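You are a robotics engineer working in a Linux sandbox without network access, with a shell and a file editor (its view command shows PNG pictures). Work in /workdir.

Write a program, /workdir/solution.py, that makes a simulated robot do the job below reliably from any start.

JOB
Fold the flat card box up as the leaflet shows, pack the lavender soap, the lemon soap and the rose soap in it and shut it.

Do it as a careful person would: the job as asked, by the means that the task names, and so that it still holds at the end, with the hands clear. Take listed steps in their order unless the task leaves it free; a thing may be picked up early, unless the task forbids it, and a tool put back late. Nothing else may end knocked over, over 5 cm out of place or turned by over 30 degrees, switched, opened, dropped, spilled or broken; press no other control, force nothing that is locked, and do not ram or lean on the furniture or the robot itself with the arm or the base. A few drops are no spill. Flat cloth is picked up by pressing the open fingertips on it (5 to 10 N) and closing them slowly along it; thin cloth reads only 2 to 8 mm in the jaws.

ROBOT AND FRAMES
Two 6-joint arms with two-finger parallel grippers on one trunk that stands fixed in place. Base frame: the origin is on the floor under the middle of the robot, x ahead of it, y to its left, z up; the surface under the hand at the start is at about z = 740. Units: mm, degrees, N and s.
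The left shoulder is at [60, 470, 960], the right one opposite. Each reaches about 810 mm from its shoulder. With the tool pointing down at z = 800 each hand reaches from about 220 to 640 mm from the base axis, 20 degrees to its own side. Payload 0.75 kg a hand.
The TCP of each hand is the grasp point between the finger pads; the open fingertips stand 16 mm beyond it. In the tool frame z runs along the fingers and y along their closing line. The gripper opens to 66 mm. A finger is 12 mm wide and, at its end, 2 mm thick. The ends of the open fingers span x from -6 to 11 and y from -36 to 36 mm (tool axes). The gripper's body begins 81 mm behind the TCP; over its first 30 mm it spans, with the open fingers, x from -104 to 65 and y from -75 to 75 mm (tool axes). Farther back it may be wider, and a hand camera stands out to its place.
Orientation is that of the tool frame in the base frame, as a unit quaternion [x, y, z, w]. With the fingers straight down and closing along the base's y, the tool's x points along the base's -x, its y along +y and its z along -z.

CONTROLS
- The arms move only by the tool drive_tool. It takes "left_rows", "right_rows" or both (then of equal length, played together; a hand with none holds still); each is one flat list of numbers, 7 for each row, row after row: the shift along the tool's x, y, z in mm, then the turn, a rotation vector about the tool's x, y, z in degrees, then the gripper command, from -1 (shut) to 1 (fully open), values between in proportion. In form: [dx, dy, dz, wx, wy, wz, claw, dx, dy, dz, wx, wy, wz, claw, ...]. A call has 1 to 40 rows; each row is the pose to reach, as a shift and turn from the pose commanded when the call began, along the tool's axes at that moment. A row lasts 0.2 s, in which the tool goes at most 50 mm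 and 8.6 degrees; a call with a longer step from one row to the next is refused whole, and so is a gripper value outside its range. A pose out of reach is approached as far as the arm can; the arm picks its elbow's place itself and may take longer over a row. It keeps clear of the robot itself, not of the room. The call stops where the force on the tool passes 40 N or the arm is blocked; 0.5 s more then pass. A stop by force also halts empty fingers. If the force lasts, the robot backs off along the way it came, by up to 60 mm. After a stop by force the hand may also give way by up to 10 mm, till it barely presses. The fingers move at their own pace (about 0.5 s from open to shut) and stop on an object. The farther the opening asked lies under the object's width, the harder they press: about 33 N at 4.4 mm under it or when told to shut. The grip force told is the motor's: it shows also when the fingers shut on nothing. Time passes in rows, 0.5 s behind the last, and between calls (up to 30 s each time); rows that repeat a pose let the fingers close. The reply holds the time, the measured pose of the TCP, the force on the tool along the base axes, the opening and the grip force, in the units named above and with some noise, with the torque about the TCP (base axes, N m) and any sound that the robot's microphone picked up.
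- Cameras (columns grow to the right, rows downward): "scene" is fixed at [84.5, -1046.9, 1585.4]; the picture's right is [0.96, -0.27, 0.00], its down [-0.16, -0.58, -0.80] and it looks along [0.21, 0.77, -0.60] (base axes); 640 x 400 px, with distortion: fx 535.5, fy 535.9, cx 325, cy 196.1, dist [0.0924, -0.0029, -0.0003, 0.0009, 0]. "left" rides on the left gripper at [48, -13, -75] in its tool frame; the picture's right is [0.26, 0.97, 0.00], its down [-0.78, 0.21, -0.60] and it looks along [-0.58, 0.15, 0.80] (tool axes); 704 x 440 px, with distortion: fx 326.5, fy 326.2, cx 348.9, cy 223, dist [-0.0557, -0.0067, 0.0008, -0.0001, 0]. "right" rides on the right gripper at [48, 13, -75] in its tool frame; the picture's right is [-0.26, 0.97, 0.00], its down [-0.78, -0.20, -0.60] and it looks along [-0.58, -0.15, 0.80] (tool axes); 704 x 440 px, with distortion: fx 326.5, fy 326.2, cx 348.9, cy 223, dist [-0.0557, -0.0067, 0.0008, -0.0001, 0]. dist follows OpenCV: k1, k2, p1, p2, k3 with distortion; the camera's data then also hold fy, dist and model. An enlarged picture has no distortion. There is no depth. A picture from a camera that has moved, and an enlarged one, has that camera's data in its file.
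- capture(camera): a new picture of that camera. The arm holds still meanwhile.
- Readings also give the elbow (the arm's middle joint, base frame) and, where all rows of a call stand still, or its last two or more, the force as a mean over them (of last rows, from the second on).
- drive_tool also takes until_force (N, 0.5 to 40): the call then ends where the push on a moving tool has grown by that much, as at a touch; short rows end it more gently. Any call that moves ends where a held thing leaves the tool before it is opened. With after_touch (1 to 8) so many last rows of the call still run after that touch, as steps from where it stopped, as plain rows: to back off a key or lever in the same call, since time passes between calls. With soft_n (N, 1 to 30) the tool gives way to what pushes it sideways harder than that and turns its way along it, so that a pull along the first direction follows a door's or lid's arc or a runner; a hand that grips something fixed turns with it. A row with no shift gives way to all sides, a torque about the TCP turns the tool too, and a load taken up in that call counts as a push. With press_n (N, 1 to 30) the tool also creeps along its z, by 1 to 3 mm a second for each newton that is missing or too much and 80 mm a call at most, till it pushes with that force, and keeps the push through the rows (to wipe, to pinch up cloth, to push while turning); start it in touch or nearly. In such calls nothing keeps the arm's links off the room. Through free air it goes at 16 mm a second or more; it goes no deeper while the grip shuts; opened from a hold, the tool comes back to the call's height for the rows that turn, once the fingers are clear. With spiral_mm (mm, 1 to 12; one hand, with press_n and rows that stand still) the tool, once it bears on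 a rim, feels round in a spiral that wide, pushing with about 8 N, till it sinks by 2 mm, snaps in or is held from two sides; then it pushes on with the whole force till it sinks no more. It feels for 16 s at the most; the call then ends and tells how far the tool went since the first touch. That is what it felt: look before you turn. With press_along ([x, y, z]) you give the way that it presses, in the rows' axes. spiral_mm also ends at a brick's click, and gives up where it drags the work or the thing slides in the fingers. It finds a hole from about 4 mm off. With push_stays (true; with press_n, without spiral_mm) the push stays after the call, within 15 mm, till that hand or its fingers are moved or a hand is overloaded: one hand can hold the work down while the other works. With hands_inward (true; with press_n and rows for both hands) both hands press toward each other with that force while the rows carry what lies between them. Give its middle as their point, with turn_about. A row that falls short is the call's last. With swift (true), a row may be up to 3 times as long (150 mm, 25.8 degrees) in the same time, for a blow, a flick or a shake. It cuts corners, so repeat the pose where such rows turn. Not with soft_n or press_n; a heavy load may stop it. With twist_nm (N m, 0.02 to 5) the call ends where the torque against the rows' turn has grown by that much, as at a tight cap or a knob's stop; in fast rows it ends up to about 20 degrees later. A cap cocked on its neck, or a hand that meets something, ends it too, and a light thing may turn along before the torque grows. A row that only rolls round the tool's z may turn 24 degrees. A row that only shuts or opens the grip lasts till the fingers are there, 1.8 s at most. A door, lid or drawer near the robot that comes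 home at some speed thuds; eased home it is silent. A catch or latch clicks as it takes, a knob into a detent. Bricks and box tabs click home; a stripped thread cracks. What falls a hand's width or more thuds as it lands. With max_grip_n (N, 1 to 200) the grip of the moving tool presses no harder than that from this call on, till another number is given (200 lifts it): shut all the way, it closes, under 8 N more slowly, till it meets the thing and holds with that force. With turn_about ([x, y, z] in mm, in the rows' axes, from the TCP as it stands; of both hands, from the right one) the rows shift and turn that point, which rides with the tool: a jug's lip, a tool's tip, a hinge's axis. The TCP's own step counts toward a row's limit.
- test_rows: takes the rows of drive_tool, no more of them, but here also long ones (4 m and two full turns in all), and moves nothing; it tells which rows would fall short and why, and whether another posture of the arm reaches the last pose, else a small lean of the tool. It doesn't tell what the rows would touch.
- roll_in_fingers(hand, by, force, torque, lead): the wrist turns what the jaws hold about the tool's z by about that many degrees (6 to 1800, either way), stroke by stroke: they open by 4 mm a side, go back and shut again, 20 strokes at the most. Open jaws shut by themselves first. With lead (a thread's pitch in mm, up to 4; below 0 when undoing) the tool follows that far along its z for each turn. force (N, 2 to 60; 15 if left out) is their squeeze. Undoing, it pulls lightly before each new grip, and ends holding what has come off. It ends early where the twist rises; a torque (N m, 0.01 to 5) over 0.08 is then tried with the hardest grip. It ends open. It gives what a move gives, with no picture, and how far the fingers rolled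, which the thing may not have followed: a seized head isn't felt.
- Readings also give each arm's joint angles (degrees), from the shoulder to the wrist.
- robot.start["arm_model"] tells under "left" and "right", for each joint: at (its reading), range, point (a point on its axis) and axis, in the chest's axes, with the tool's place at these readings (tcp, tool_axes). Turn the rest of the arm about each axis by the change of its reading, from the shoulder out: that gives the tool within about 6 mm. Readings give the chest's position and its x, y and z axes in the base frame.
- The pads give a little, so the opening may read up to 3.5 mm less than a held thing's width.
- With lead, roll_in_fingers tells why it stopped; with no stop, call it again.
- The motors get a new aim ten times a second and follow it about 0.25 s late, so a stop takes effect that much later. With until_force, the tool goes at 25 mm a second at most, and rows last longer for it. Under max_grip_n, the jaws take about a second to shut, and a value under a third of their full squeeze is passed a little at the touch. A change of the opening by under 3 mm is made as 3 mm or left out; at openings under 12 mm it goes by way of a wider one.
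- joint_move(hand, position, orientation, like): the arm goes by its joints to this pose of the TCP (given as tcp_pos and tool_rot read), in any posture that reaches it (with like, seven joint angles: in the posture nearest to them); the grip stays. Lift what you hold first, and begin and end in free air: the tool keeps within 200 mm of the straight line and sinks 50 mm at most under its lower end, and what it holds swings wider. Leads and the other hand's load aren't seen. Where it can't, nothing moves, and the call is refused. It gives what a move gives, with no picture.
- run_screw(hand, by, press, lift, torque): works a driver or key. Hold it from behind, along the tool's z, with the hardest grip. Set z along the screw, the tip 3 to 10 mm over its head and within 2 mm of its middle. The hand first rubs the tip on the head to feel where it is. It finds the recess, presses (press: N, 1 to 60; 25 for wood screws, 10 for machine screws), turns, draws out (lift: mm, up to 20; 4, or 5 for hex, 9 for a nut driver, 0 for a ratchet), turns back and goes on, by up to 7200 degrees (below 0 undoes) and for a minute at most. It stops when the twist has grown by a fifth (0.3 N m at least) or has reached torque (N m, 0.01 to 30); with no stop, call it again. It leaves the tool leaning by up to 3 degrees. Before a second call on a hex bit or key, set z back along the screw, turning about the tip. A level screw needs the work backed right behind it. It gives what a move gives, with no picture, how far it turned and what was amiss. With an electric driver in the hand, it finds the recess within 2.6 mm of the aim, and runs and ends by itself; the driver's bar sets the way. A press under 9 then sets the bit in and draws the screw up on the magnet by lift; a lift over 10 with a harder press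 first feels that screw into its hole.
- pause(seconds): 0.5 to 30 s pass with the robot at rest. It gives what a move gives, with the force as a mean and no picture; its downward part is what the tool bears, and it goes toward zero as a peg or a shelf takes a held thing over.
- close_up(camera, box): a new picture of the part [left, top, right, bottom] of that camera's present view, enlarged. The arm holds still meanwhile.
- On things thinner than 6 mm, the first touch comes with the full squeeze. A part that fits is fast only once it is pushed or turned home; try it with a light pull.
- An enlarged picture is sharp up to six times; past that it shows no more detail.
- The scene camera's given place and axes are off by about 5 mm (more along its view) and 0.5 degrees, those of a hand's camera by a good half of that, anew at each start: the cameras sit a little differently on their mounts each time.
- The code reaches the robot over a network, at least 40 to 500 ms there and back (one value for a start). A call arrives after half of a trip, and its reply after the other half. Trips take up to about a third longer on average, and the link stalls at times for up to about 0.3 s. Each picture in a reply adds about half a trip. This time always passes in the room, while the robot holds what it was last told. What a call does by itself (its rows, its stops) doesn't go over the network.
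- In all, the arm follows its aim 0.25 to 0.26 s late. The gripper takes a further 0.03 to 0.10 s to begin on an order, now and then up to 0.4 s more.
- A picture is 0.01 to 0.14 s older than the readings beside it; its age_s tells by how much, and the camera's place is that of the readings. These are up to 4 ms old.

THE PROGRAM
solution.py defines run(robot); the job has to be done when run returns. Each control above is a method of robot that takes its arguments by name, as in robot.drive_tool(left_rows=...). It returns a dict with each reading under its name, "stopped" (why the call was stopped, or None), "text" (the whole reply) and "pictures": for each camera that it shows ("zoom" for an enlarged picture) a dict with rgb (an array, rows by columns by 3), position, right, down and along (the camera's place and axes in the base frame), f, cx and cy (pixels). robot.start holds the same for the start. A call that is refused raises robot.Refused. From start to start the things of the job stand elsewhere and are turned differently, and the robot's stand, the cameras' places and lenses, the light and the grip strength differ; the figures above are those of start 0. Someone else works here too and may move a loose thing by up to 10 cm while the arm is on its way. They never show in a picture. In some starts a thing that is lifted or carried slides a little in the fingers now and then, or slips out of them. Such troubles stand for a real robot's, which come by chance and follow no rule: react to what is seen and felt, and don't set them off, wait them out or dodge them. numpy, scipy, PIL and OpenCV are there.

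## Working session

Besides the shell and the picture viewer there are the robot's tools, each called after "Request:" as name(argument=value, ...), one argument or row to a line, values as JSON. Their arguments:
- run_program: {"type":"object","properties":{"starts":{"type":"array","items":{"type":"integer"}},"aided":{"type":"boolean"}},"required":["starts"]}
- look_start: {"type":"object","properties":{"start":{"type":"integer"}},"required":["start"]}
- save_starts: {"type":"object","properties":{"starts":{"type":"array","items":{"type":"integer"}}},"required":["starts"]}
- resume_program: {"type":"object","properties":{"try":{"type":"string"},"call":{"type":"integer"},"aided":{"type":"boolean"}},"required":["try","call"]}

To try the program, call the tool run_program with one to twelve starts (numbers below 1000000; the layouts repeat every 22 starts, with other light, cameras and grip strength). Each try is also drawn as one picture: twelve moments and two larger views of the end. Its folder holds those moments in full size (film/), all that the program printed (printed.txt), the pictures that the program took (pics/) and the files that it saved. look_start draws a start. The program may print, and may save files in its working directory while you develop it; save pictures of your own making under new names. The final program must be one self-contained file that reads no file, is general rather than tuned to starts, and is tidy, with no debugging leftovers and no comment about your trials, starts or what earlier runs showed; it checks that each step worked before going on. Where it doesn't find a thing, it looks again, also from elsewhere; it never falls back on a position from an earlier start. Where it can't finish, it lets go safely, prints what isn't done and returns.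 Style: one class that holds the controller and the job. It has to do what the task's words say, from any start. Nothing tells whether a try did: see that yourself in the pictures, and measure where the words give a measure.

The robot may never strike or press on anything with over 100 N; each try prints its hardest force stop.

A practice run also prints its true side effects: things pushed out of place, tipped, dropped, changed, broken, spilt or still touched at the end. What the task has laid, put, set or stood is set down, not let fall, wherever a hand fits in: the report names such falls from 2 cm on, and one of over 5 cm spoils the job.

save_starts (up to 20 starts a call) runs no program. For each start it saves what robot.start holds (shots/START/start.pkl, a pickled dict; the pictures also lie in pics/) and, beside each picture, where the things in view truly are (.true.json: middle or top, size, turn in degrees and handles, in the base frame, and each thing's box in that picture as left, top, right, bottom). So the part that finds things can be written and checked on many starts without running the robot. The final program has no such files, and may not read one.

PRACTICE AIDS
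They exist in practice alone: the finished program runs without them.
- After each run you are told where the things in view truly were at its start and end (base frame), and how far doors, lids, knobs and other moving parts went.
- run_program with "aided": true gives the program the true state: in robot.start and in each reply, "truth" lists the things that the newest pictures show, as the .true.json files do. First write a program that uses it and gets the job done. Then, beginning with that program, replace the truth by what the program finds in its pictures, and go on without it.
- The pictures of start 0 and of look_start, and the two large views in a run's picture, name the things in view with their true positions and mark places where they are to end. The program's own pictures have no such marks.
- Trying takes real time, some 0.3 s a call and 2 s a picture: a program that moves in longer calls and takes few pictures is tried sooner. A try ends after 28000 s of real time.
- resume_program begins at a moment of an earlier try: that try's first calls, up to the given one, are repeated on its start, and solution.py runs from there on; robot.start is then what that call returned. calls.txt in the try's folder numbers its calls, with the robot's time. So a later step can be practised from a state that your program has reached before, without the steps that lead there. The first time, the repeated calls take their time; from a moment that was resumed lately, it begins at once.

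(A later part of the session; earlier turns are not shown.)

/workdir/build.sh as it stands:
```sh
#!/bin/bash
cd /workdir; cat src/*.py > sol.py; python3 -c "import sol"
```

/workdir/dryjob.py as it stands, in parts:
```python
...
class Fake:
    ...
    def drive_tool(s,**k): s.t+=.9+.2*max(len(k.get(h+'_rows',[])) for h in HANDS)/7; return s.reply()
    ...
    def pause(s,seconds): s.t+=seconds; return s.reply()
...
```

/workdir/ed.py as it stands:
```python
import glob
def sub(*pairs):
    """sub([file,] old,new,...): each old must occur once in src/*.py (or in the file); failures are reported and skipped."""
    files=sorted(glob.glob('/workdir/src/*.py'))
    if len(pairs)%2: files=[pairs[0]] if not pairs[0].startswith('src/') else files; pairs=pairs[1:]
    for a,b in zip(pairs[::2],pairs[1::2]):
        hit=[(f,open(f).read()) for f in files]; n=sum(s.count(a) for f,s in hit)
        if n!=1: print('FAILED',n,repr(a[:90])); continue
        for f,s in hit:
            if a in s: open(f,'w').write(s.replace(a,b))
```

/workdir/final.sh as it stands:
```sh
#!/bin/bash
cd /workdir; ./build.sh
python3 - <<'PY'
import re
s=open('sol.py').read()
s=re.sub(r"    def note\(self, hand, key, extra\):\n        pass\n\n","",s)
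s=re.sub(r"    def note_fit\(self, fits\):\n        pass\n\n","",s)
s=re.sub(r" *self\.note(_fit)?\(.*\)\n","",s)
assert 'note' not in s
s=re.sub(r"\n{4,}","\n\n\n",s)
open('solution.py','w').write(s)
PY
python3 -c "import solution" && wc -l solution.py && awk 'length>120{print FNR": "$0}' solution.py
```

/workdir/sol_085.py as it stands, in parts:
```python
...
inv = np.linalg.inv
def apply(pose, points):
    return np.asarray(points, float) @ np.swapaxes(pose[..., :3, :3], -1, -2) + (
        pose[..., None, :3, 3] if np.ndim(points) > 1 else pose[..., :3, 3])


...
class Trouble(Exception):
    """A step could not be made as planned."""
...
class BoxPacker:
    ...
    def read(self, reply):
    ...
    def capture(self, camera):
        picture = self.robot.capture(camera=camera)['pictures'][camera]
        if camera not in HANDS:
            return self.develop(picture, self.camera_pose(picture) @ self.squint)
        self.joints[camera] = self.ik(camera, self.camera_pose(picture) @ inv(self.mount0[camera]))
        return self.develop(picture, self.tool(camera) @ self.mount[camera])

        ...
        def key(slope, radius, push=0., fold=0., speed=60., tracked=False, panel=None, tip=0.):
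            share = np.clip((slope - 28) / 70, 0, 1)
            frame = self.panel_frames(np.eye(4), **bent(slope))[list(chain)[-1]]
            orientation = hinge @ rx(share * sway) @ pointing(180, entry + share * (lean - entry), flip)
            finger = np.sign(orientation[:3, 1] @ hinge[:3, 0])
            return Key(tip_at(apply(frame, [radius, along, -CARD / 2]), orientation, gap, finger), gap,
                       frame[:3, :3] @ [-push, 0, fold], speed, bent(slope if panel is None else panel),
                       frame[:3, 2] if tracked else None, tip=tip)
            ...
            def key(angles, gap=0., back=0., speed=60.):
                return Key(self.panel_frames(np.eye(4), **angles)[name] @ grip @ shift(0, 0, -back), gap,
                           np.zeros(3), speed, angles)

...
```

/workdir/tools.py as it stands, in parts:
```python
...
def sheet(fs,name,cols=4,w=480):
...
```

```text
start 222: the program ran to its end; ended at 917 s after 332 calls; force stops 0; side effects: none; picture: runs/086_start222/film.png
truly, at the start (base frame, mm): flat card box middle [339.0, -127.0, 741.0], turned 135.0 degrees; lavender soap middle [513.0, 192.0, 761.0], turned -134.0 degrees; flat card box inside top [338.0, -129.0, 743.0], turned 135.0 degrees; lemon soap middle [568.0, 134.0, 761.0], turned -139.0 degrees; rose soap middle [623.0, 76.0, 761.0], turned -133.0 degrees; flat card box left side middle [421.0, -209.0, 741.0], turned to 0.0 degrees (shut 90.0, open 0.0); flat card box right front ear middle [344.0, 41.0, 741.0], turned to -0.0 degrees (shut 90.0, open 0.0); flat card box front wall middle [425.0, -42.0, 741.0], turned to -0.0 degrees (shut 90.0, open 0.0); flat card box left front ear middle [507.0, -123.0, 741.0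], turned to -0.0 degrees (shut 90.0, open 0.0); flat card box back wall middle [254.0, -213.0, 741.0], turned to -0.0 degrees (shut 90.0, open 0.0); flat card box left back ear middle [336.0, -294.0, 741.0], turned to 0.0 degrees (shut 90.0, open 0.0); flat card box wall top middle [444.0, -23.0, 741.0], turned to -0.0 degrees (shut 90.0, open 0.0); flat card box right side middle [257.0, -46.0, 741.0], turned to 0.0 degrees (shut 90.0, open 0.0); flat card box inner wall middle [463.0, -4.0, 741.0], turned to 0.0 degrees (shut 90.0, open 0.0); flat card box lid middle [172.0, -295.0, 741.0], turned to 0.0 degrees (shut 90.0, open 0.0); flat card box left lid wing middle [245.0, -372.0, 741.0], turned to 0.0 degrees (shut 90.0, open 0.0)
truly, at the end (base frame, mm): flat card box middle [359.0, -65.0, 741.0], turned -177.0 degrees; lavender soap middle [323.0, -108.0, 754.0], turned -87.0 degrees; flat card box inside top [359.0, -67.0, 743.0], turned -177.0 degrees; lemon soap middle [396.0, -104.0, 754.0], turned 94.0 degrees; rose soap middle [351.0, -27.0, 754.0], turned -176.0 degrees; flat card box back wall middle [365.0, -162.0, 766.0], turned to 87.4 degrees (shut 90.0, open 0.0); flat card box right back ear middle [301.0, -162.0, 765.0], turned to 89.5 degrees (shut 90.0, open 0.0); card box leaflet middle [689.0, -433.0, 873.0], turned -134.0 degrees; flat card box left back ear middle [429.0, -154.0, 765.0], turned to 89.4 degrees (shut 90.0, open 0.0)
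truly, parts that move: flat card box left side turns from 90 (shut) to 0 (open) degrees: 0 at the start, 0 to 155.6 on the way, 90.4 at the end; flat card box right front ear turns from 90 (shut) to 0 (open) degrees: -0 at the start, -62.7 to 153.2 on the way, 89.6 at the end; flat card box front wall turns from 90 (shut) to 0 (open) degrees: -0 at the start, -2.6 to 90.6 on the way, 89.5 at the end; flat card box left front ear turns from 90 (shut) to 0 (open) degrees: -0 at the start, -61.5 to 153.5 on the way, 89.6 at the end; flat card box back wall turns from 90 (shut) to 0 (open) degrees: -0 at the start, -1 to 90.5 on the way, 87.4 at the end; flat card box left back ear turns from 90 (shut) to 0 (open) degrees: 0 at the start, -61.4 to 153.2 on the way, 89.4 at the end; flat card box wall top turns from 90 (shut) to 0 (open) degrees: -0 at the start, -0.4 to 98.7 on the way, 81.4 at the end; flat card box right side turns from 90 (shut) to 0 (open) degrees: 0 at the start, 0 to 156.3 on the way, 91 at the end
The box is folded, packed and shut.

start 226: the program ran to its end; ended at 1094 s after 360 calls; force stops 0; side effects: none; picture: runs/086_start226/film.png
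truly, at the start (base frame, mm): flat card box middle [268.0, -198.0, 741.0], turned 135.0 degrees; lavender soap middle [416.0, 95.0, 761.0], turned -129.0 degrees; flat card box inside top [267.0, -199.0, 743.0], turned 135.0 degrees; lemon soap middle [475.0, 41.0, 761.0], turned -134.0 degrees; rose soap middle [534.0, -13.0, 761.0], turned -128.0 degrees; flat card box left side middle [350.0, -280.0, 741.0], turned to 0.0 degrees (shut 90.0, open 0.0); card box leaflet middle [631.0, -501.0, 873.0], turned -139.0 degrees; flat card box left front ear middle [437.0, -193.0, 741.0], turned to -0.0 degrees (shut 90.0, open 0.0); flat card box left back ear middle [265.0, -365.0, 741.0], turned to 0.0 degrees (shut 90.0, open 0.0); flat card box right front ear middle [273.0, -30.0, 741.0], turned to -0.0 degrees (shut 90.0, open 0.0); flat card box front wall middle [354.0, -113.0, 741.0], turned to -0.0 degrees (shut 90.0, open 0.0); flat card box inner wall middle [392.0, -74.0, 741.0], turned to 0.0 degrees (shut 90.0, open 0.0); flat card box wall top middle [373.0, -93.0, 741.0], turned to -0.0 degrees (shut 90.0, open 0.0); flat card box back wall middle [183.0, -284.0, 741.0], turned to -0.0 degrees (shut 90.0, open 0.0); soap board middle [475.0, 41.0, 745.0], turned -132.0 degrees; flat card box right side middle [187.0, -116.0, 741.0], turned to 0.0 degrees (shut 90.0, open 0.0)
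truly, at the end (base frame, mm): flat card box middle [337.0, -126.0, 741.0], turned -170.0 degrees; flat card box inside top [338.0, -128.0, 743.0], turned -170.0 degrees; lemon soap middle [309.0, -171.0, 754.0], turned -79.0 degrees; rose soap middle [328.0, -84.0, 754.0], turned -171.0 degrees; flat card box back wall middle [354.0, -222.0, 766.0], turned to 87.4 degrees (shut 90.0, open 0.0); card box leaflet middle [631.0, -501.0, 873.0], turned -139.0 degrees; flat card box lid middle [339.0, -133.0, 790.0], turned to 92.5 degrees (shut 90.0, open 0.0); flat card box right side middle [248.0, -142.0, 766.0], turned to 91.2 degrees (shut 90.0, open 0.0); flat card box left lid wing middle [424.0, -115.0, 771.0], turned to 90.0 degrees (shut 90.0, open 0.0)
truly, parts that move: flat card box left side turns from 90 (shut) to 0 (open) degrees: 0 at the start, 0 to 158.6 on the way, 90.3 at the end; flat card box left front ear turns from 90 (shut) to 0 (open) degrees: -0 at the start, -71.2 to 148.7 on the way, 89.6 at the end; flat card box left back ear turns from 90 (shut) to 0 (open) degrees: 0 at the start, -71.1 to 153.3 on the way, 89.4 at the end; flat card box right front ear turns from 90 (shut) to 0 (open) degrees: -0 at the start, -61.4 to 151.9 on the way, 89.6 at the end; flat card box front wall turns from 90 (shut) to 0 (open) degrees: -0 at the start, -4.4 to 90.6 on the way, 89.5 at the end; flat card box inner wall turns from 90 (shut) to 0 (open) degrees: 0 at the start, 0 to 110.3 on the way, 97.7 at the end; flat card box wall top turns from 90 (shut) to 0 (open) degrees: -0 at the start, -0.7 to 98.4 on the way, 81.3 at the end; flat card box back wall turns from 90 (shut) to 0 (open) degrees: -0 at the start, -0.9 to 90.5 on the way, 87.4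 at the end
The box is folded, packed and shut.
```

```bash
cd /workdir; python3 - <<'EOF'
import glob,tools
fs=sorted(glob.glob('runs/086_start226/pics/*.png'))
tools.sheet(fs[-12:]+[sorted(glob.glob(d+'/film/*.png'))[-1] for d in sorted(glob.glob('runs/086_*'))],'s',6,300)
fs=sorted(glob.glob('runs/086_start203/pics/*.png'))
print([f.split('/')[-1][:-4] for f in fs][19:])
tools.sheet(fs[19:55],'t',6,300)
EOF
grep -v "drive_tool\|capture" runs/086_start203/calls.txt | head -40
```

```text
['068_left', '093_left', '096_left', '106_left', '112_right', '135_right', '144_left', '157_left', '170_right', '178_right', '191_left', '213_left', '219_left', '236_left', '241_left', '253_left', '260_left', '272_left', '277_left', '300_right', '316_right', '327_right', '335_left', '339_right', '350_right', '358_right', '362_left', '364_left', '368_left', '377_left', '379_left', '381_left', '391_left', '393_left', '395_left', '404_left', '408_right', '436_right']
2 1.9 s joint_move
3 4.2 s joint_move
68 215.4 s pause
103 317.1 s pause
118 376.3 s pause
129 418.4 s pause
140 460.2 s pause
147 489.6 s pause
171 549.9 s pause
190 604.0 s joint_move
192 610.9 s joint_move
206 654.1 s joint_move
208 659.5 s joint_move
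223 713.5 s joint_move
225 718.9 s joint_move
237 764.2 s pause
266 842.5 s pause
273 878.1 s pause
274 884.0 s pause
275 889.9 s pause
276 895.9 s pause
295 966.1 s pause
296 972.0 s pause
297 978.0 s pause
298 983.9 s pause
305 1016.0 s pause
378 1227.3 s pause
```

View /workdir/v/s.png

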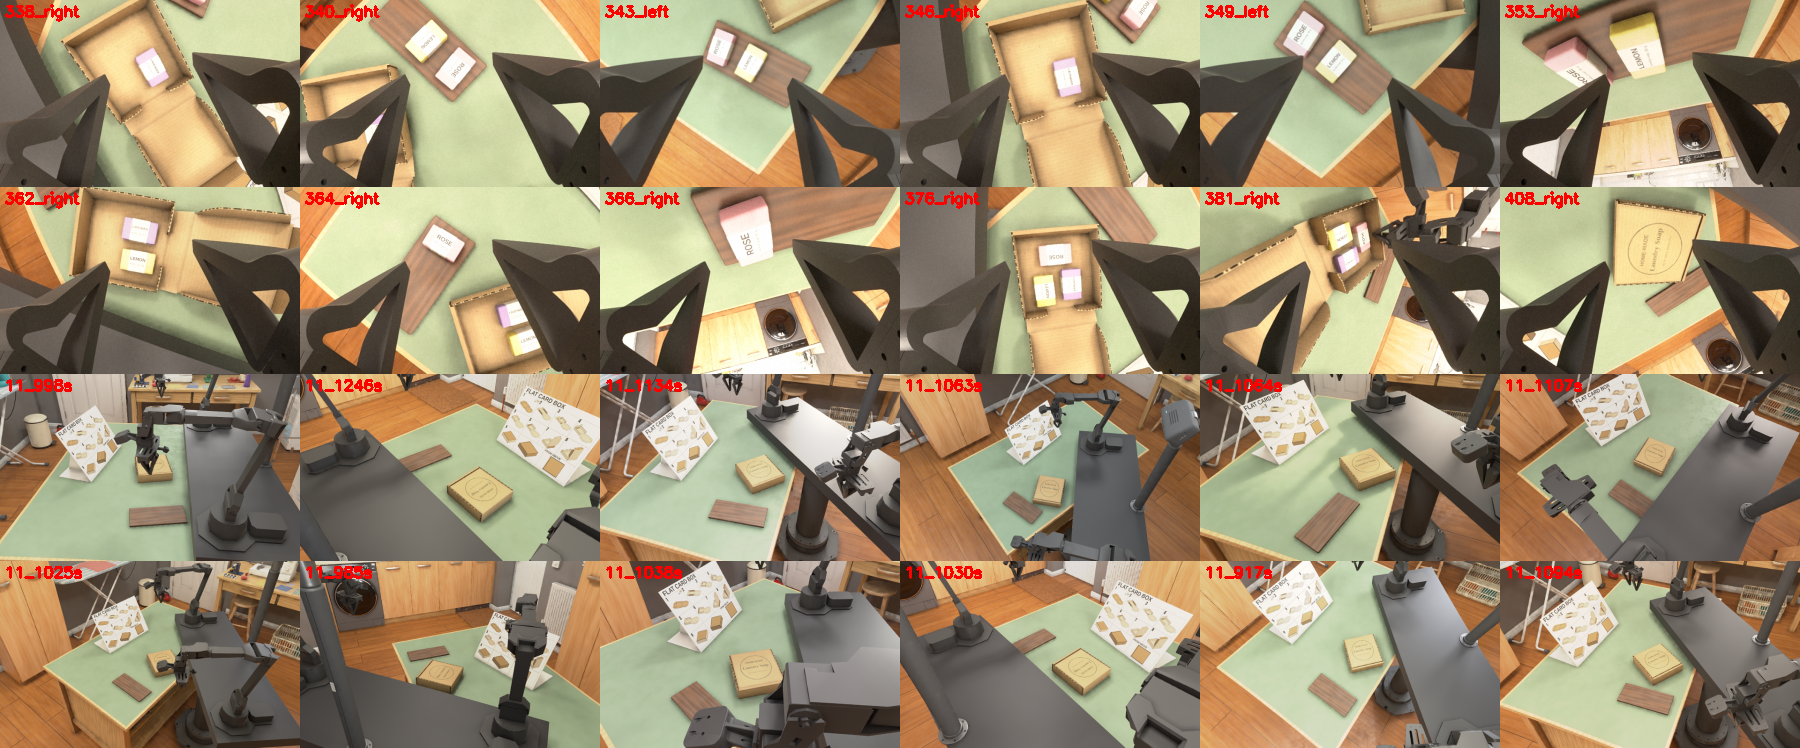

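View /workdir/v/t.png

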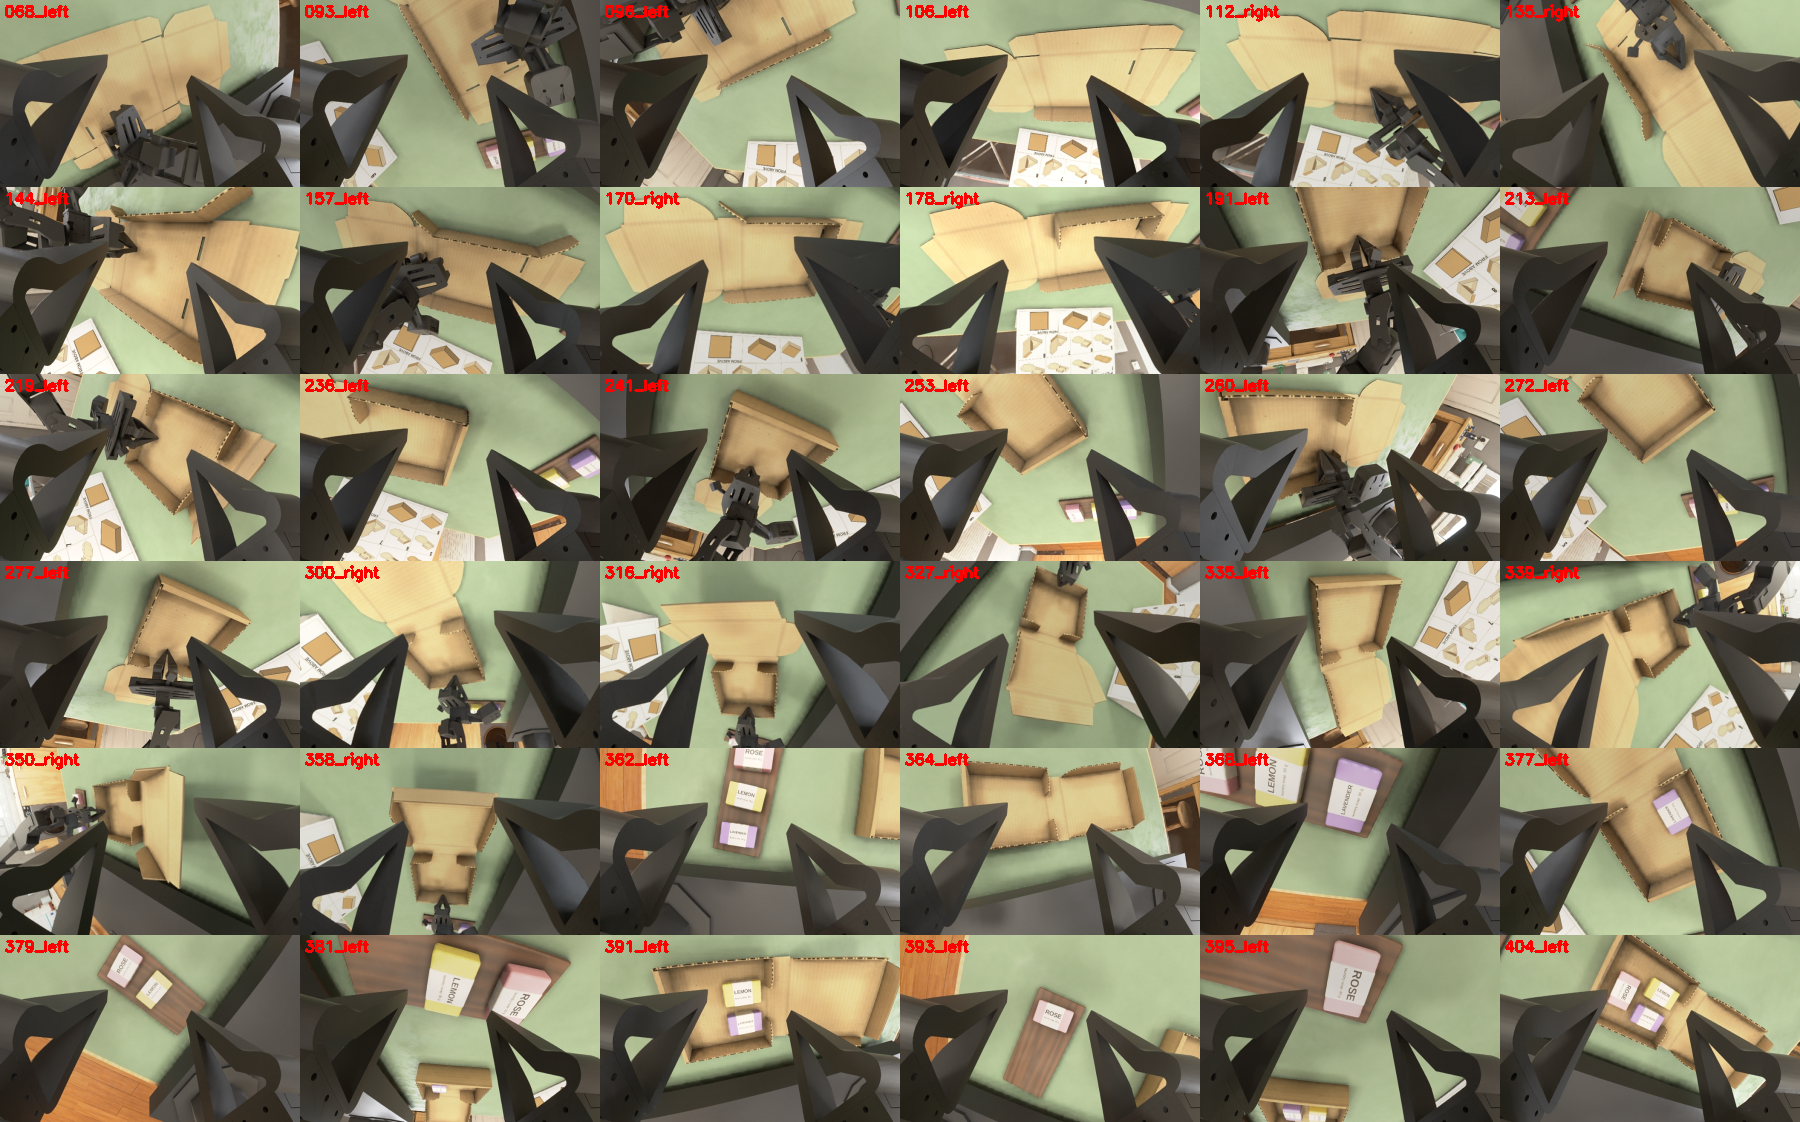

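```bash
cd /workdir && sed -n 1,150p src/5_fold.py; sed -n '176,250p' runs/086_start203/calls.txt | awk '{printf "%s:%s:%s ", $1,$2,substr($4,1,3)}'
```

```text
    # ------------------------------------------------------------------ the ways of folding

    def crease(self, name):
        """A panel's hinge in the box's frame."""
        return self.panel_frames(np.eye(4))[PANELS[name].parent] @ LINK[name]

    def round_crease(self, name, along, flip, gap, entry, lean, sway):
        """A maker of keys that put the outer fingertip on the outermost panel of those on a level hinge.

        A key is given by that panel's slope and the distance from its own hinge. At a flat panel the tool
        is square to the edge and leans by entry; as it rises the tool takes on the given lean and sway."""
        hinge, chain = self.crease(name), CHAINS.get(name, {name: 1})

        def bent(slope):
            elastic = min(slope / sum(chain.values()), ELASTIC)
            angles = {part: elastic * weight for part, weight in chain.items()}
            return {**angles, name: slope - sum(angles.values()) + elastic}

        def key(slope, radius, push=0., fold=0., speed=60., tracked=False, panel=None, tip=0.):
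            share = np.clip((slope - 28) / 70, 0, 1)
            frame = self.panel_frames(np.eye(4), **bent(slope))[list(chain)[-1]]
            orientation = hinge @ rx(share * sway) @ pointing(180, entry + share * (lean - entry), flip)
            finger = np.sign(orientation[:3, 1] @ hinge[:3, 0])
            return Key(tip_at(apply(frame, [radius, along, -CARD / 2]), orientation, gap, finger), gap,
                       frame[:3, :3] @ [-push, 0, fold], speed, bent(slope if panel is None else panel),
                       frame[:3, 2] if tracked else None, tip=tip)
        return key

    def wall_options(self, name, top, rest, push, fold, tip=0.):
        """Ways to raise a wall by the far edge of its outermost panel, up to a slope.

        The fingertip has to get under a flat panel's edge. Either the other hand tips the box by a wall
        for that, or the panel is first lifted by friction till its crease sets a little."""
        chain, options = CHAINS.get(name, [name]), []
        now, length = sum(self.angles[part] for part in chain), sum(LENGTH[part] for part in chain)
        pace, slack, depth = 14 + length / 7, 950 / length, 6 + length / 27
        edge = INNER_EDGE if name == 'front wall' else LENGTH[list(chain)[-1]]
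        reach = EXTENT[NAMES.index(list(chain)[-1]), 1, 1] - 13
        for (lean, sway), along, flip, gap in product(((6, 0), (6, 20), (6, -20), (28, 0), (24, 20), (24, -20)),
                                                      (0, -reach, reach, -22, 22), (90, -90), (40., 62.)[bool(tip):]):
            key = self.round_crease(name, along, flip, gap, 18 if tip else 6, lean, sway)
            against = [key(0, edge + 6, 0, -3, 30), key(0, edge, push / 4, -4, 20), key(0, edge, push, -5, 20),
                       key(0, edge, push, -1, 20), key(6, edge, push, fold * .4, pace)]
            if tip and now < 45:
                above = key(now + 4 * slack, edge + 20, panel=now)
                keys = [above, above._replace(tip=tip), key(slack / 4, edge + 14, tip=tip),
                        key(slack / 4, edge, speed=25., tip=tip), key(slack / 4, edge, push, speed=25., tip=tip),
                        key(slack, edge, push, fold / 2, pace, tip=tip / 2)]
            else:
                keys = [key(now + slack / 2, edge + 40, panel=now), key(max(now - slack, 4), edge + 12, panel=now)]
                if now < 5:
                    keys += [*against, *(key(26 * k, edge, push, fold * more, pace, k == 1) for k, more in
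                                         ((.5, .7), (.75, .9), (1, 1), (.65, .3), (.3, -.2))),
                             key(8, edge + 10, speed=30.)]
                keys += against if now < 45 else [key(now - slack, edge - 4, panel=now)]
            if now < 45:
                keys += [key(14, edge - depth / 8, push, fold * .7, pace, True),
                         key(34, edge - depth / 4, push * .9, fold, pace, True),
                         key(54, edge - depth / 2, push * .65, fold, pace, True)]
            keys += [key(slope, edge - depth, 0, fold, 2 * pace, True)
                     for slope in (*np.linspace(max(now, 76), top, 4), top)]
            keys += [key(top, edge - depth, 0, fold, 0),
                     *(key(slope, edge - depth) for slope in np.linspace(top, rest, 4)[1:]),
                     key(rest - slack, edge - depth, panel=rest), key(rest - slack, edge + 40, panel=rest)]
            line = apply(self.crease(name), [(x, along * .8, 0) for x in range(-150, -40, 20)])[:, :2]
            options.append((keys, None if tip else [tuple(spot) for spot in line.round()]))
        return options

    def twist_options(self, name, top, rest, spot, headings, holds=None, dwell=1):
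        """Ways to pinch a panel at a spot and to turn it with the wrist.

        The tool comes from one of the headings in the panel's plane, on the side that lies higher.
        top and rest give the hinges' angles at the end of the fold and once the card has sprung back.
        The open jaws may start with a skew, which shortens the wrist's turn.
        The longer the panel dwells at the top, the less it springs back."""
        upper = np.sign(self.crease(name)[2, 1] + .1)
        now, options = {part: self.angles[part] for part in top}, []

        def stages(a, b, count):
            return [{part: a[part] + t * (b[part] - a[part]) for part in a} for t in np.linspace(0, 1, count)]

        for skew, head, flip in product((0, 18, 34), headings, (90, -90)):
            grip = tip_at([spot[0], upper * spot[1], 0], rz(upper * head) @ ry(-90) @ rz(flip))

            def key(angles, gap=0., back=0., speed=60.):
                return Key(self.panel_frames(np.eye(4), **angles)[name] @ grip @ shift(0, 0, -back), gap,
                           np.zeros(3), speed, angles)

            wide, first = 34 + skew / 3 if name in EARS else 50, {**now, name: now[name] + skew}
            askew = shift(*(apply(key(now).pose, TIP) - apply(key(first).pose, TIP)))
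            keys = [Key(askew @ key(first, back=back).pose, wide, angles=now) for back in (40, 0)]
            keys += [key(first), key(first)._replace(grip=SINGLE), *map(key, stages(first, top, 9)[1:-1]),
                     key(top)._replace(grip=SINGLE), *[key(top, speed=0)] * dwell, *map(key, stages(top, rest, 4)[1:]),
                     key(rest, wide - 12), key(rest, wide - 12, 40)]
            options.append((keys, holds))
        return options

    def roll_options(self):
        """Ways to roll the wall top and the inner wall over with the leading finger, and to pinch them home.

        Then the jaws wipe down the wall with a light squeeze, so that its tabs click into their slots.
        A wall that was rolled before and has sprung open is caught between the fingers instead."""
        hinge, options, chain = self.crease('front wall'), [], CHAINS['front wall']
        now, wiped = [self.angles[name] for name in chain], (0, 40, -40)[self.again // 2 % 3]
        for along, flip, sway in product((0, -40, 40), (90, -90), (0, -20, 20, -35, 35)):
            orientation = hinge @ rx(sway) @ pointing(180, 0, flip)
            inner = -np.sign(orientation[:3, 1] @ hinge[:3, 0])

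            def rolling(angles, radius, fold=0., pull=0., off=0., gap=46.):
                frame = self.panel_frames(np.eye(4), **dict(zip(chain, angles)))['inner wall']
                return Key(tip_at(apply(frame, [radius, along, -CARD / 2 - off]), orientation, gap, inner), gap,
                           frame[:3, :3] @ [pull, 0, fold], 40., dict(zip(chain, angles)),
                           frame[:3, 2] if fold > 4 else None)

            def catching(distance, height, lean=35., push=0.):
                return Key(tip_at(apply(hinge, [distance, along, height]), hinge @ rx(sway) @ pointing(180, lean, flip),
                                  40, -inner), 40., -push * hinge[:3, 0], 30.)

            def straddling(gap, height, press=0., speed=25., place=along, **more):
                middle = apply(hinge, [-3.5 - max(0, gap - 20) / 2.4, place, height])
                return Key(tip_at(middle, orientation), gap, -press * UP, speed, dict.fromkeys(chain, 90), **more)

            if now[2] < 45:
                keys = [rolling(now, 70, off=45), rolling(now, 36, off=57), rolling((70, 8, 6), 18, 2, off=18),
                        rolling((90, 10, 8), 15, 4, off=5), rolling((90, 40, 12), 17, 8),
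                        rolling((87, 70, 13), 17, 9, -2), rolling((85, 94, 14), 17, 10, -2),
                        rolling((88, 92, 22), 30, 7, 3, gap=42.), rolling((88, 90, 45), 36, 6, 4, gap=40.)]
            else:
                keys = [catching(75, 65), catching(60, 34), catching(28, 32), catching(3, 35, push=5),
                        catching(4, 28, 0, 3)]
            keys += [straddling(38, 12, 7), straddling(38, 2, 9), straddling(36, 5), straddling(20, 5),
                     straddling(0, 5), straddling(0, 5, speed=0), straddling(0, 5, grip=DOUBLE), straddling(20, 5)]
            wiping = partial(straddling, speed=20., place=wiped)
            keys += [wiping(20, 12), wiping(0, 12), wiping(0, 12, grip=DOUBLE),
                     *(wiping(0, height, press, squeeze=10., grip=DOUBLE)
                       for height, press in ((12, 0), (12, 8), (11, 14), (10, 18), (10, 0))),
                     wiping(20, 10), wiping(20, 80, speed=60.)]
            options.append((keys, FLOOR_SPOTS))
        return options

    def lid_options(self):
        """Ways to swing the lid over with the shut fingers behind it, and to press it down."""
        hinge, first, options = self.crease('back wall'), self.angles['back wall'], []
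        now = first + self.angles['lid']
        for sway, along, flip in product((0, 20, -20, 35, -35), (0, 30, -30), (90, -90)):
            def bent(slope):
                wall = min(90, first + .77 * (slope - now))
                return {'back wall': wall, 'lid': slope - wall}

176:564.5:dri 177:565.9:dri 178:568.7:dri 179:575.4:dri 180:575.8:cap 181:583.9:dri 182:589.5:dri 183:591.0:dri 184:592.4:dri 185:594.0:dri 186:595.4:dri 187:598.5:dri 188:600.9:dri 189:602.9:dri 190:604.0:joi 191:609.7:dri 192:610.9:joi 193:615.3:dri 194:620.2:dri 195:620.6:cap 196:625.9:dri 197:627.2:dri 198:630.0:dri 199:633.9:dri 200:634.4:cap 201:639.3:dri 202:645.0:dri 203:648.6:dri 204:650.9:dri 205:652.9:dri 206:654.1:joi 207:658.3:dri 208:659.5:joi 209:663.7:dri 210:669.0:dri 211:669.5:cap 212:675.2:dri 213:679.9:dri 214:681.5:dri 215:684.3:dri 216:690.7:dri 217:691.2:cap 218:698.8:dri 219:704.5:dri 220:708.1:dri 221:710.3:dri 222:712.3:dri 223:713.5:joi 224:717.7:dri 225:718.9:joi 226:723.6:dri 227:728.4:dri 228:728.9:cap 229:734.1:dri 230:735.4:dri 231:738.2:dri 232:742.9:dri 233:743.4:cap 234:748.4:dri 235:754.5:dri 236:758.2:dri 237:764.2:pau 238:765.3:dri 239:766.7:dri 240:770.7:dri 241:772.3:dri 242:774.1:dri 243:775.6:dri 244:777.5:dri 245:780.2:dri 246:781.4:dri 247:783.6:dri 248:787.1:dri 249:791.1:dri 250:795.2:dri 
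```

```bash
cd /workdir && cat > solution.py <<'EOF'
import numpy as np
from scipy.spatial.transform import Rotation as R
def show(r):
    print(r['time_s'],*[(h,r[h+'_tcp_pos'],r[h+'_contact_force'],round(float(np.linalg.norm(r[h+'_contact_force'])),1),r[h+'_opening']) for h in ('left','right')],r.get('stopped'))
def run(robot):
    r=robot.start; show(r); print(r['left_joint angles'],r['right_joint angles'],r['left_tool_rot'],r['right_tool_rot'])
    show(robot.pause(seconds=.5))
    for c in ('scene','left','right'): robot.capture(camera=c)
    for k in range(6):
        d=R.from_quat(r['left_tool_rot']).inv().apply([0,0,-6])
        r=robot.drive_tool(left_rows=[*map(float,d),0,0,0,.15]); show(r)
        if r['stopped']: break
    for c in ('scene','left','right'): robot.capture(camera=c)
EOF
```

```text
(no output)
```

Request:
resume_program(
  try="086_start203",
  call=188,
)

```text
start 203: the program ran to its end; ended at 614 s after 13 calls; force stops 1, the hardest at 40 N; side effects: soap box is still touched; picture: runs/087_start203/film.png
truly, at the start (base frame, mm): flat card box middle [330.0, 0.0, 741.0], turned -180.0 degrees; lavender soap middle [249.0, 334.0, 761.0], turned -95.0 degrees; flat card box inside top [330.0, -2.0, 743.0], turned -180.0 degrees; lemon soap middle [329.0, 324.0, 761.0], turned -100.0 degrees; rose soap middle [408.0, 313.0, 761.0], turned -94.0 degrees; flat card box right side middle [214.0, 0.0, 741.0], turned to 0.0 degrees (shut 90.0, open 0.0); flat card box back wall middle [330.0, -121.0, 741.0], turned to -0.0 degrees (shut 90.0, open 0.0); flat card box right back ear middle [215.0, -121.0, 741.0], turned to 0.0 degrees (shut 90.0, open 0.0); flat card box front wall middle [330.0,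 120.0, 741.0], turned to -0.0 degrees (shut 90.0, open 0.0); soap board middle [329.0, 324.0, 745.0], turned -98.0 degrees; flat card box right front ear middle [214.0, 122.0, 741.0], turned to -0.0 degrees (shut 90.0, open 0.0); flat card box left side middle [446.0, 0.0, 741.0], turned to 0.0 degrees (shut 90.0, open 0.0); flat card box wall top middle [330.0, 148.0, 741.0], turned to -0.0 degrees (shut 90.0, open 0.0); flat card box inner wall middle [330.0, 175.0, 741.0], turned to 0.0 degrees (shut 90.0, open 0.0); flat card box left back ear middle [445.0, -121.0, 741.0], turned to 0.0 degrees (shut 90.0, open 0.0); flat card box left front ear middle [446.0, 122.0, 741.0], turned to -0.0 degrees (shut 90.0, open 0.0)
truly, at the end (base frame, mm): flat card box middle [392.0, -29.0, 741.0], turned -167.0 degrees; lavender soap middle [249.0, 334.0, 761.0], turned -95.0 degrees; flat card box inside top [392.0, -31.0, 743.0], turned -167.0 degrees; lemon soap middle [329.0, 324.0, 761.0], turned -100.0 degrees; rose soap middle [408.0, 313.0, 761.0], turned -94.0 degrees; flat card box wall top middle [372.0, 62.0, 790.0], turned to 79.0 degrees (shut 90.0, open 0.0); flat card box inner wall middle [372.0, 58.0, 767.0], turned to 100.0 degrees (shut 90.0, open 0.0); flat card box front wall middle [371.0, 65.0, 766.0], turned to 89.5 degrees (shut 90.0, open 0.0); flat card box back wall middle [418.0, -147.0, 742.0], turned to 0.1 degrees (shut 90.0, open 0.0); flat card box right back ear middle [349.0, -135.0, 765.0], turned to 89.2 degrees (shut 90.0, open 0.0); flat card box left back ear middle [476.0, -107.0, 766.0], turned to 88.6 degrees (shut 90.0, open 0.0); flat card box right side middle [303.0, -49.0, 766.0], turned to 90.1 degrees (shut 90.0,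 open 0.0); flat card box left side middle [482.0, -9.0, 766.0], turned to 88.8 degrees (shut 90.0, open 0.0); flat card box lid middle [443.0, -260.0, 742.0], turned to -0.1 degrees (shut 90.0, open 0.0); flat card box right lid wing middle [341.0, -286.0, 742.0], turned to 0.2 degrees (shut 90.0, open 0.0); flat card box left lid wing middle [547.0, -240.0, 742.0], turned to 0.0 degrees (shut 90.0, open 0.0)
truly, parts that move: flat card box right side turns from 90 (shut) to 0 (open) degrees: 0 at the start, 0 to 156.7 on the way, 90.1 at the end; flat card box back wall turns from 90 (shut) to 0 (open) degrees: -0 at the start, -1.2 to 0.8 on the way, 0.1 at the end; flat card box right back ear turns from 90 (shut) to 0 (open) degrees: 0 at the start, -59.6 to 152.8 on the way, 89.2 at the end; flat card box front wall turns from 90 (shut) to 0 (open) degrees: -0 at the start, -1 to 90.8 on the way, 89.5 at the end; flat card box right front ear turns from 90 (shut) to 0 (open) degrees: -0 at the start, -65.3 to 146.4 on the way, 89.6 at the end; flat card box left side turns from 90 (shut) to 0 (open) degrees: 0 at the start, 0 to 141.6 on the way, 88.8 at the end; flat card box wall top turns from 90 (shut) to 0 (open) degrees: -0 at the start, -0.7 to 98.3 on the way, 79 at the end; flat card box inner wall turns from 90 (shut) to 0 (open) degrees: 0 at the start, 0 to 100 on the way, 100 at the end
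600.9 ('left', [367.6, 55.5, 807.1], [-0.1, 0.0, -5.1], 5.1, 30.2) ('right', [405.5, -87.5, 762.0], [-1.3, -1.5, 0.5], 2.0, 0.0) None
[53.3, 41.7, 0.0, 75.6, 0.3, 61.1, -112.2] [41.2, 46.5, 0.0, 78.3, 21.6, 55.1, 123.6] [0.992, 0.128, 0.004, 0.013] [0.728, 0.669, 0.021, -0.152]
602.4 ('left', [367.7, 55.3, 807.9], [-0.5, 0.3, -4.8], 4.8, 30.2) ('right', [405.8, -87.3, 761.9], [0.7, 1.2, 1.4], 2.0, 0.0) None
605.5 ('left', [370.5, 52.3, 808.4], [5.4, -7.7, -3.4], 10.0, 38.2) ('right', [405.6, -87.4, 761.7], [-0.1, 1.2, -0.3], 1.2, 0.0) None
606.7 ('left', [371.5, 50.9, 808.4], [2.7, -4.2, 1.0], 5.1, 38.2) ('right', [405.6, -87.5, 761.6], [0.9, 1.3, -0.3], 1.6, 0.0) None
607.8 ('left', [372.3, 49.5, 808.0], [0.0, 0.0, 3.4], 3.4, 38.2) ('right', [405.6, -87.5, 761.6], [1.7, 1.0, 0.9], 2.2, 0.0) None
609.0 ('left', [372.6, 48.9, 802.0], [1.4, -0.8, 3.6], 3.9, 38.2) ('right', [405.5, -87.6, 761.5], [-0.7, 1.3, -0.1], 1.5, 0.0) None
610.1 ('left', [372.7, 49.1, 795.9], [1.3, -0.6, 2.1], 2.5, 38.2) ('right', [405.5, -87.6, 761.5], [0.5, 1.2, -0.3], 1.3, 0.0) None
611.3 ('left', [372.6, 49.1, 790.0], [0.5, -0.6, 2.4], 2.5, 38.2) ('right', [405.4, -87.6, 761.4], [-0.1, 0.0, 0.3], 0.3, 0.0) None
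```

```bash
cd /workdir && cp sol_085.py solution.py && python3 - <<'EOF'
import glob,tools
fs=sorted(glob.glob('runs/086_start212/pics/*.png'))
tools.sheet(fs[-18:],'s',6,300)
EOF
```

```text
(no output)
```

Request:
save_starts(
  starts=[212,207],
)

```text
shots/212: start.pkl, pics/000_scene.true.json, pics/000_right.true.json, pics/000_left.true.json
shots/207: start.pkl, pics/000_scene.true.json, pics/000_right.true.json, pics/000_left.true.json
```

View /workdir/v/s.png

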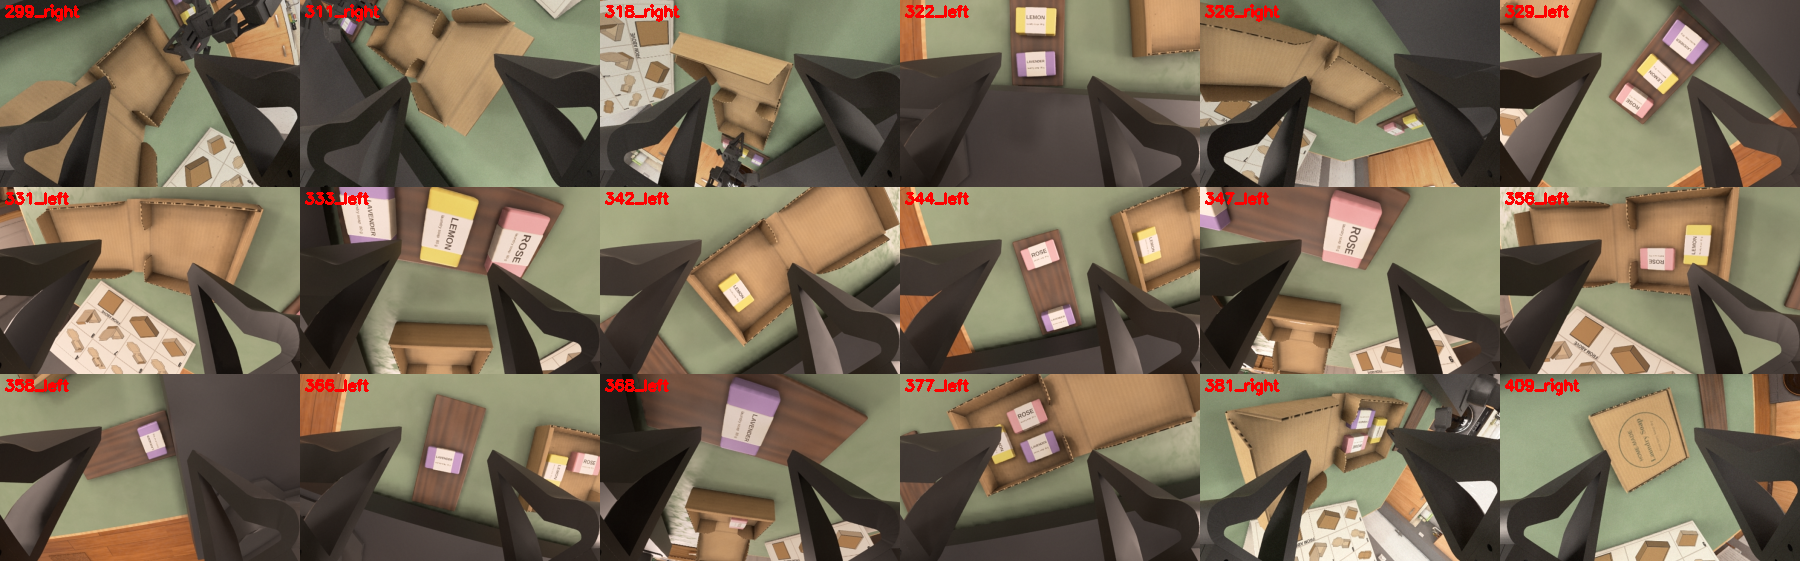

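```bash
cd /workdir && cat > /tmp/e6.py <<'EOF'
from ed import sub
sub('''    @staticmethod
    def pressure(keys, pinch):
        """How hard one hand presses the card down while the other goes through keys."""
        return 18. if pinch else 22. if any(np.any(key.force) for key in keys) else 17.
''','''    def pressure(self, keys, pinch):
        """How hard one hand presses the card down while the other goes through keys; less once it was overloaded."""
        full = 18. if pinch else 22. if any(np.any(key.force) for key in keys) else 17.
        return max(full - 3 * self.overloads, 13.)
''',
"""        for h in hands:
            self.aim[h], self.force[h] = self.joints[h], np.zeros(3)
        raise Trouble(why)
""","""        for h in hands:
            self.aim[h], self.force[h] = self.joints[h], np.zeros(3)
            self.overloads += h in self.holding and f'({h} hand): the force' in why
        raise Trouble(why)
""",
"""        self.random = np.random.default_rng(0)
""","""        self.overloads = 0                                  # how often by too much force on the holding hand
        self.random = np.random.default_rng(0)
""",
"def attempt(self, step, tries=6):","def attempt(self, step, tries=8):",
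"""        self.doubtful = ()
        for self.again""","""        self.doubtful, self.overloads = (), 0
        for self.again""")
EOF
python3 /tmp/e6.py; ./final.sh; diff sol_085.py solution.py; grep -n -i "trial\|start [0-9]\|earlier\|debug\|todo" solution.py; cp solution.py sol_088.py
python3 - <<'EOF'
import ast,re
s=open('/workdir/solution.py').read(); t=ast.parse(s)
names=[n.name for n in ast.walk(t) if isinstance(n,(ast.FunctionDef,ast.ClassDef))]
names+=[x.id for n in t.body if isinstance(n,ast.Assign) for tt in n.targets for x in ast.walk(tt) if isinstance(x,ast.Name)]
names+=[a.name for n in t.body if isinstance(n,(ast.Import,ast.ImportFrom)) for a in n.names]
print('unused:',[n for n in set(names) if len(re.findall(r'\b'+re.escape(n)+r'\b',s))<2])
EOF
```

```text
1835 solution.py
289a290
>         self.overloads = 0                                  # how often by too much force on the holding hand
420a422
>             self.overloads += h in self.holding and f'({h} hand): the force' in why
883,886c885,888
<     @staticmethod
<     def pressure(keys, pinch):
<         """How hard one hand presses the card down while the other goes through keys."""
<         return 18. if pinch else 22. if any(np.any(key.force) for key in keys) else 17.
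---
>     def pressure(self, keys, pinch):
>         """How hard one hand presses the card down while the other goes through keys; less once it was overloaded."""
>         full = 18. if pinch else 22. if any(np.any(key.force) for key in keys) else 17.
>         return max(full - 3 * self.overloads, 13.)
1795c1797
<     def attempt(self, step, tries=6):
---
>     def attempt(self, step, tries=8):
1797c1799
<         self.doubtful = ()
---
>         self.doubtful, self.overloads = (), 0
unused: ['__init__', 'run']
```

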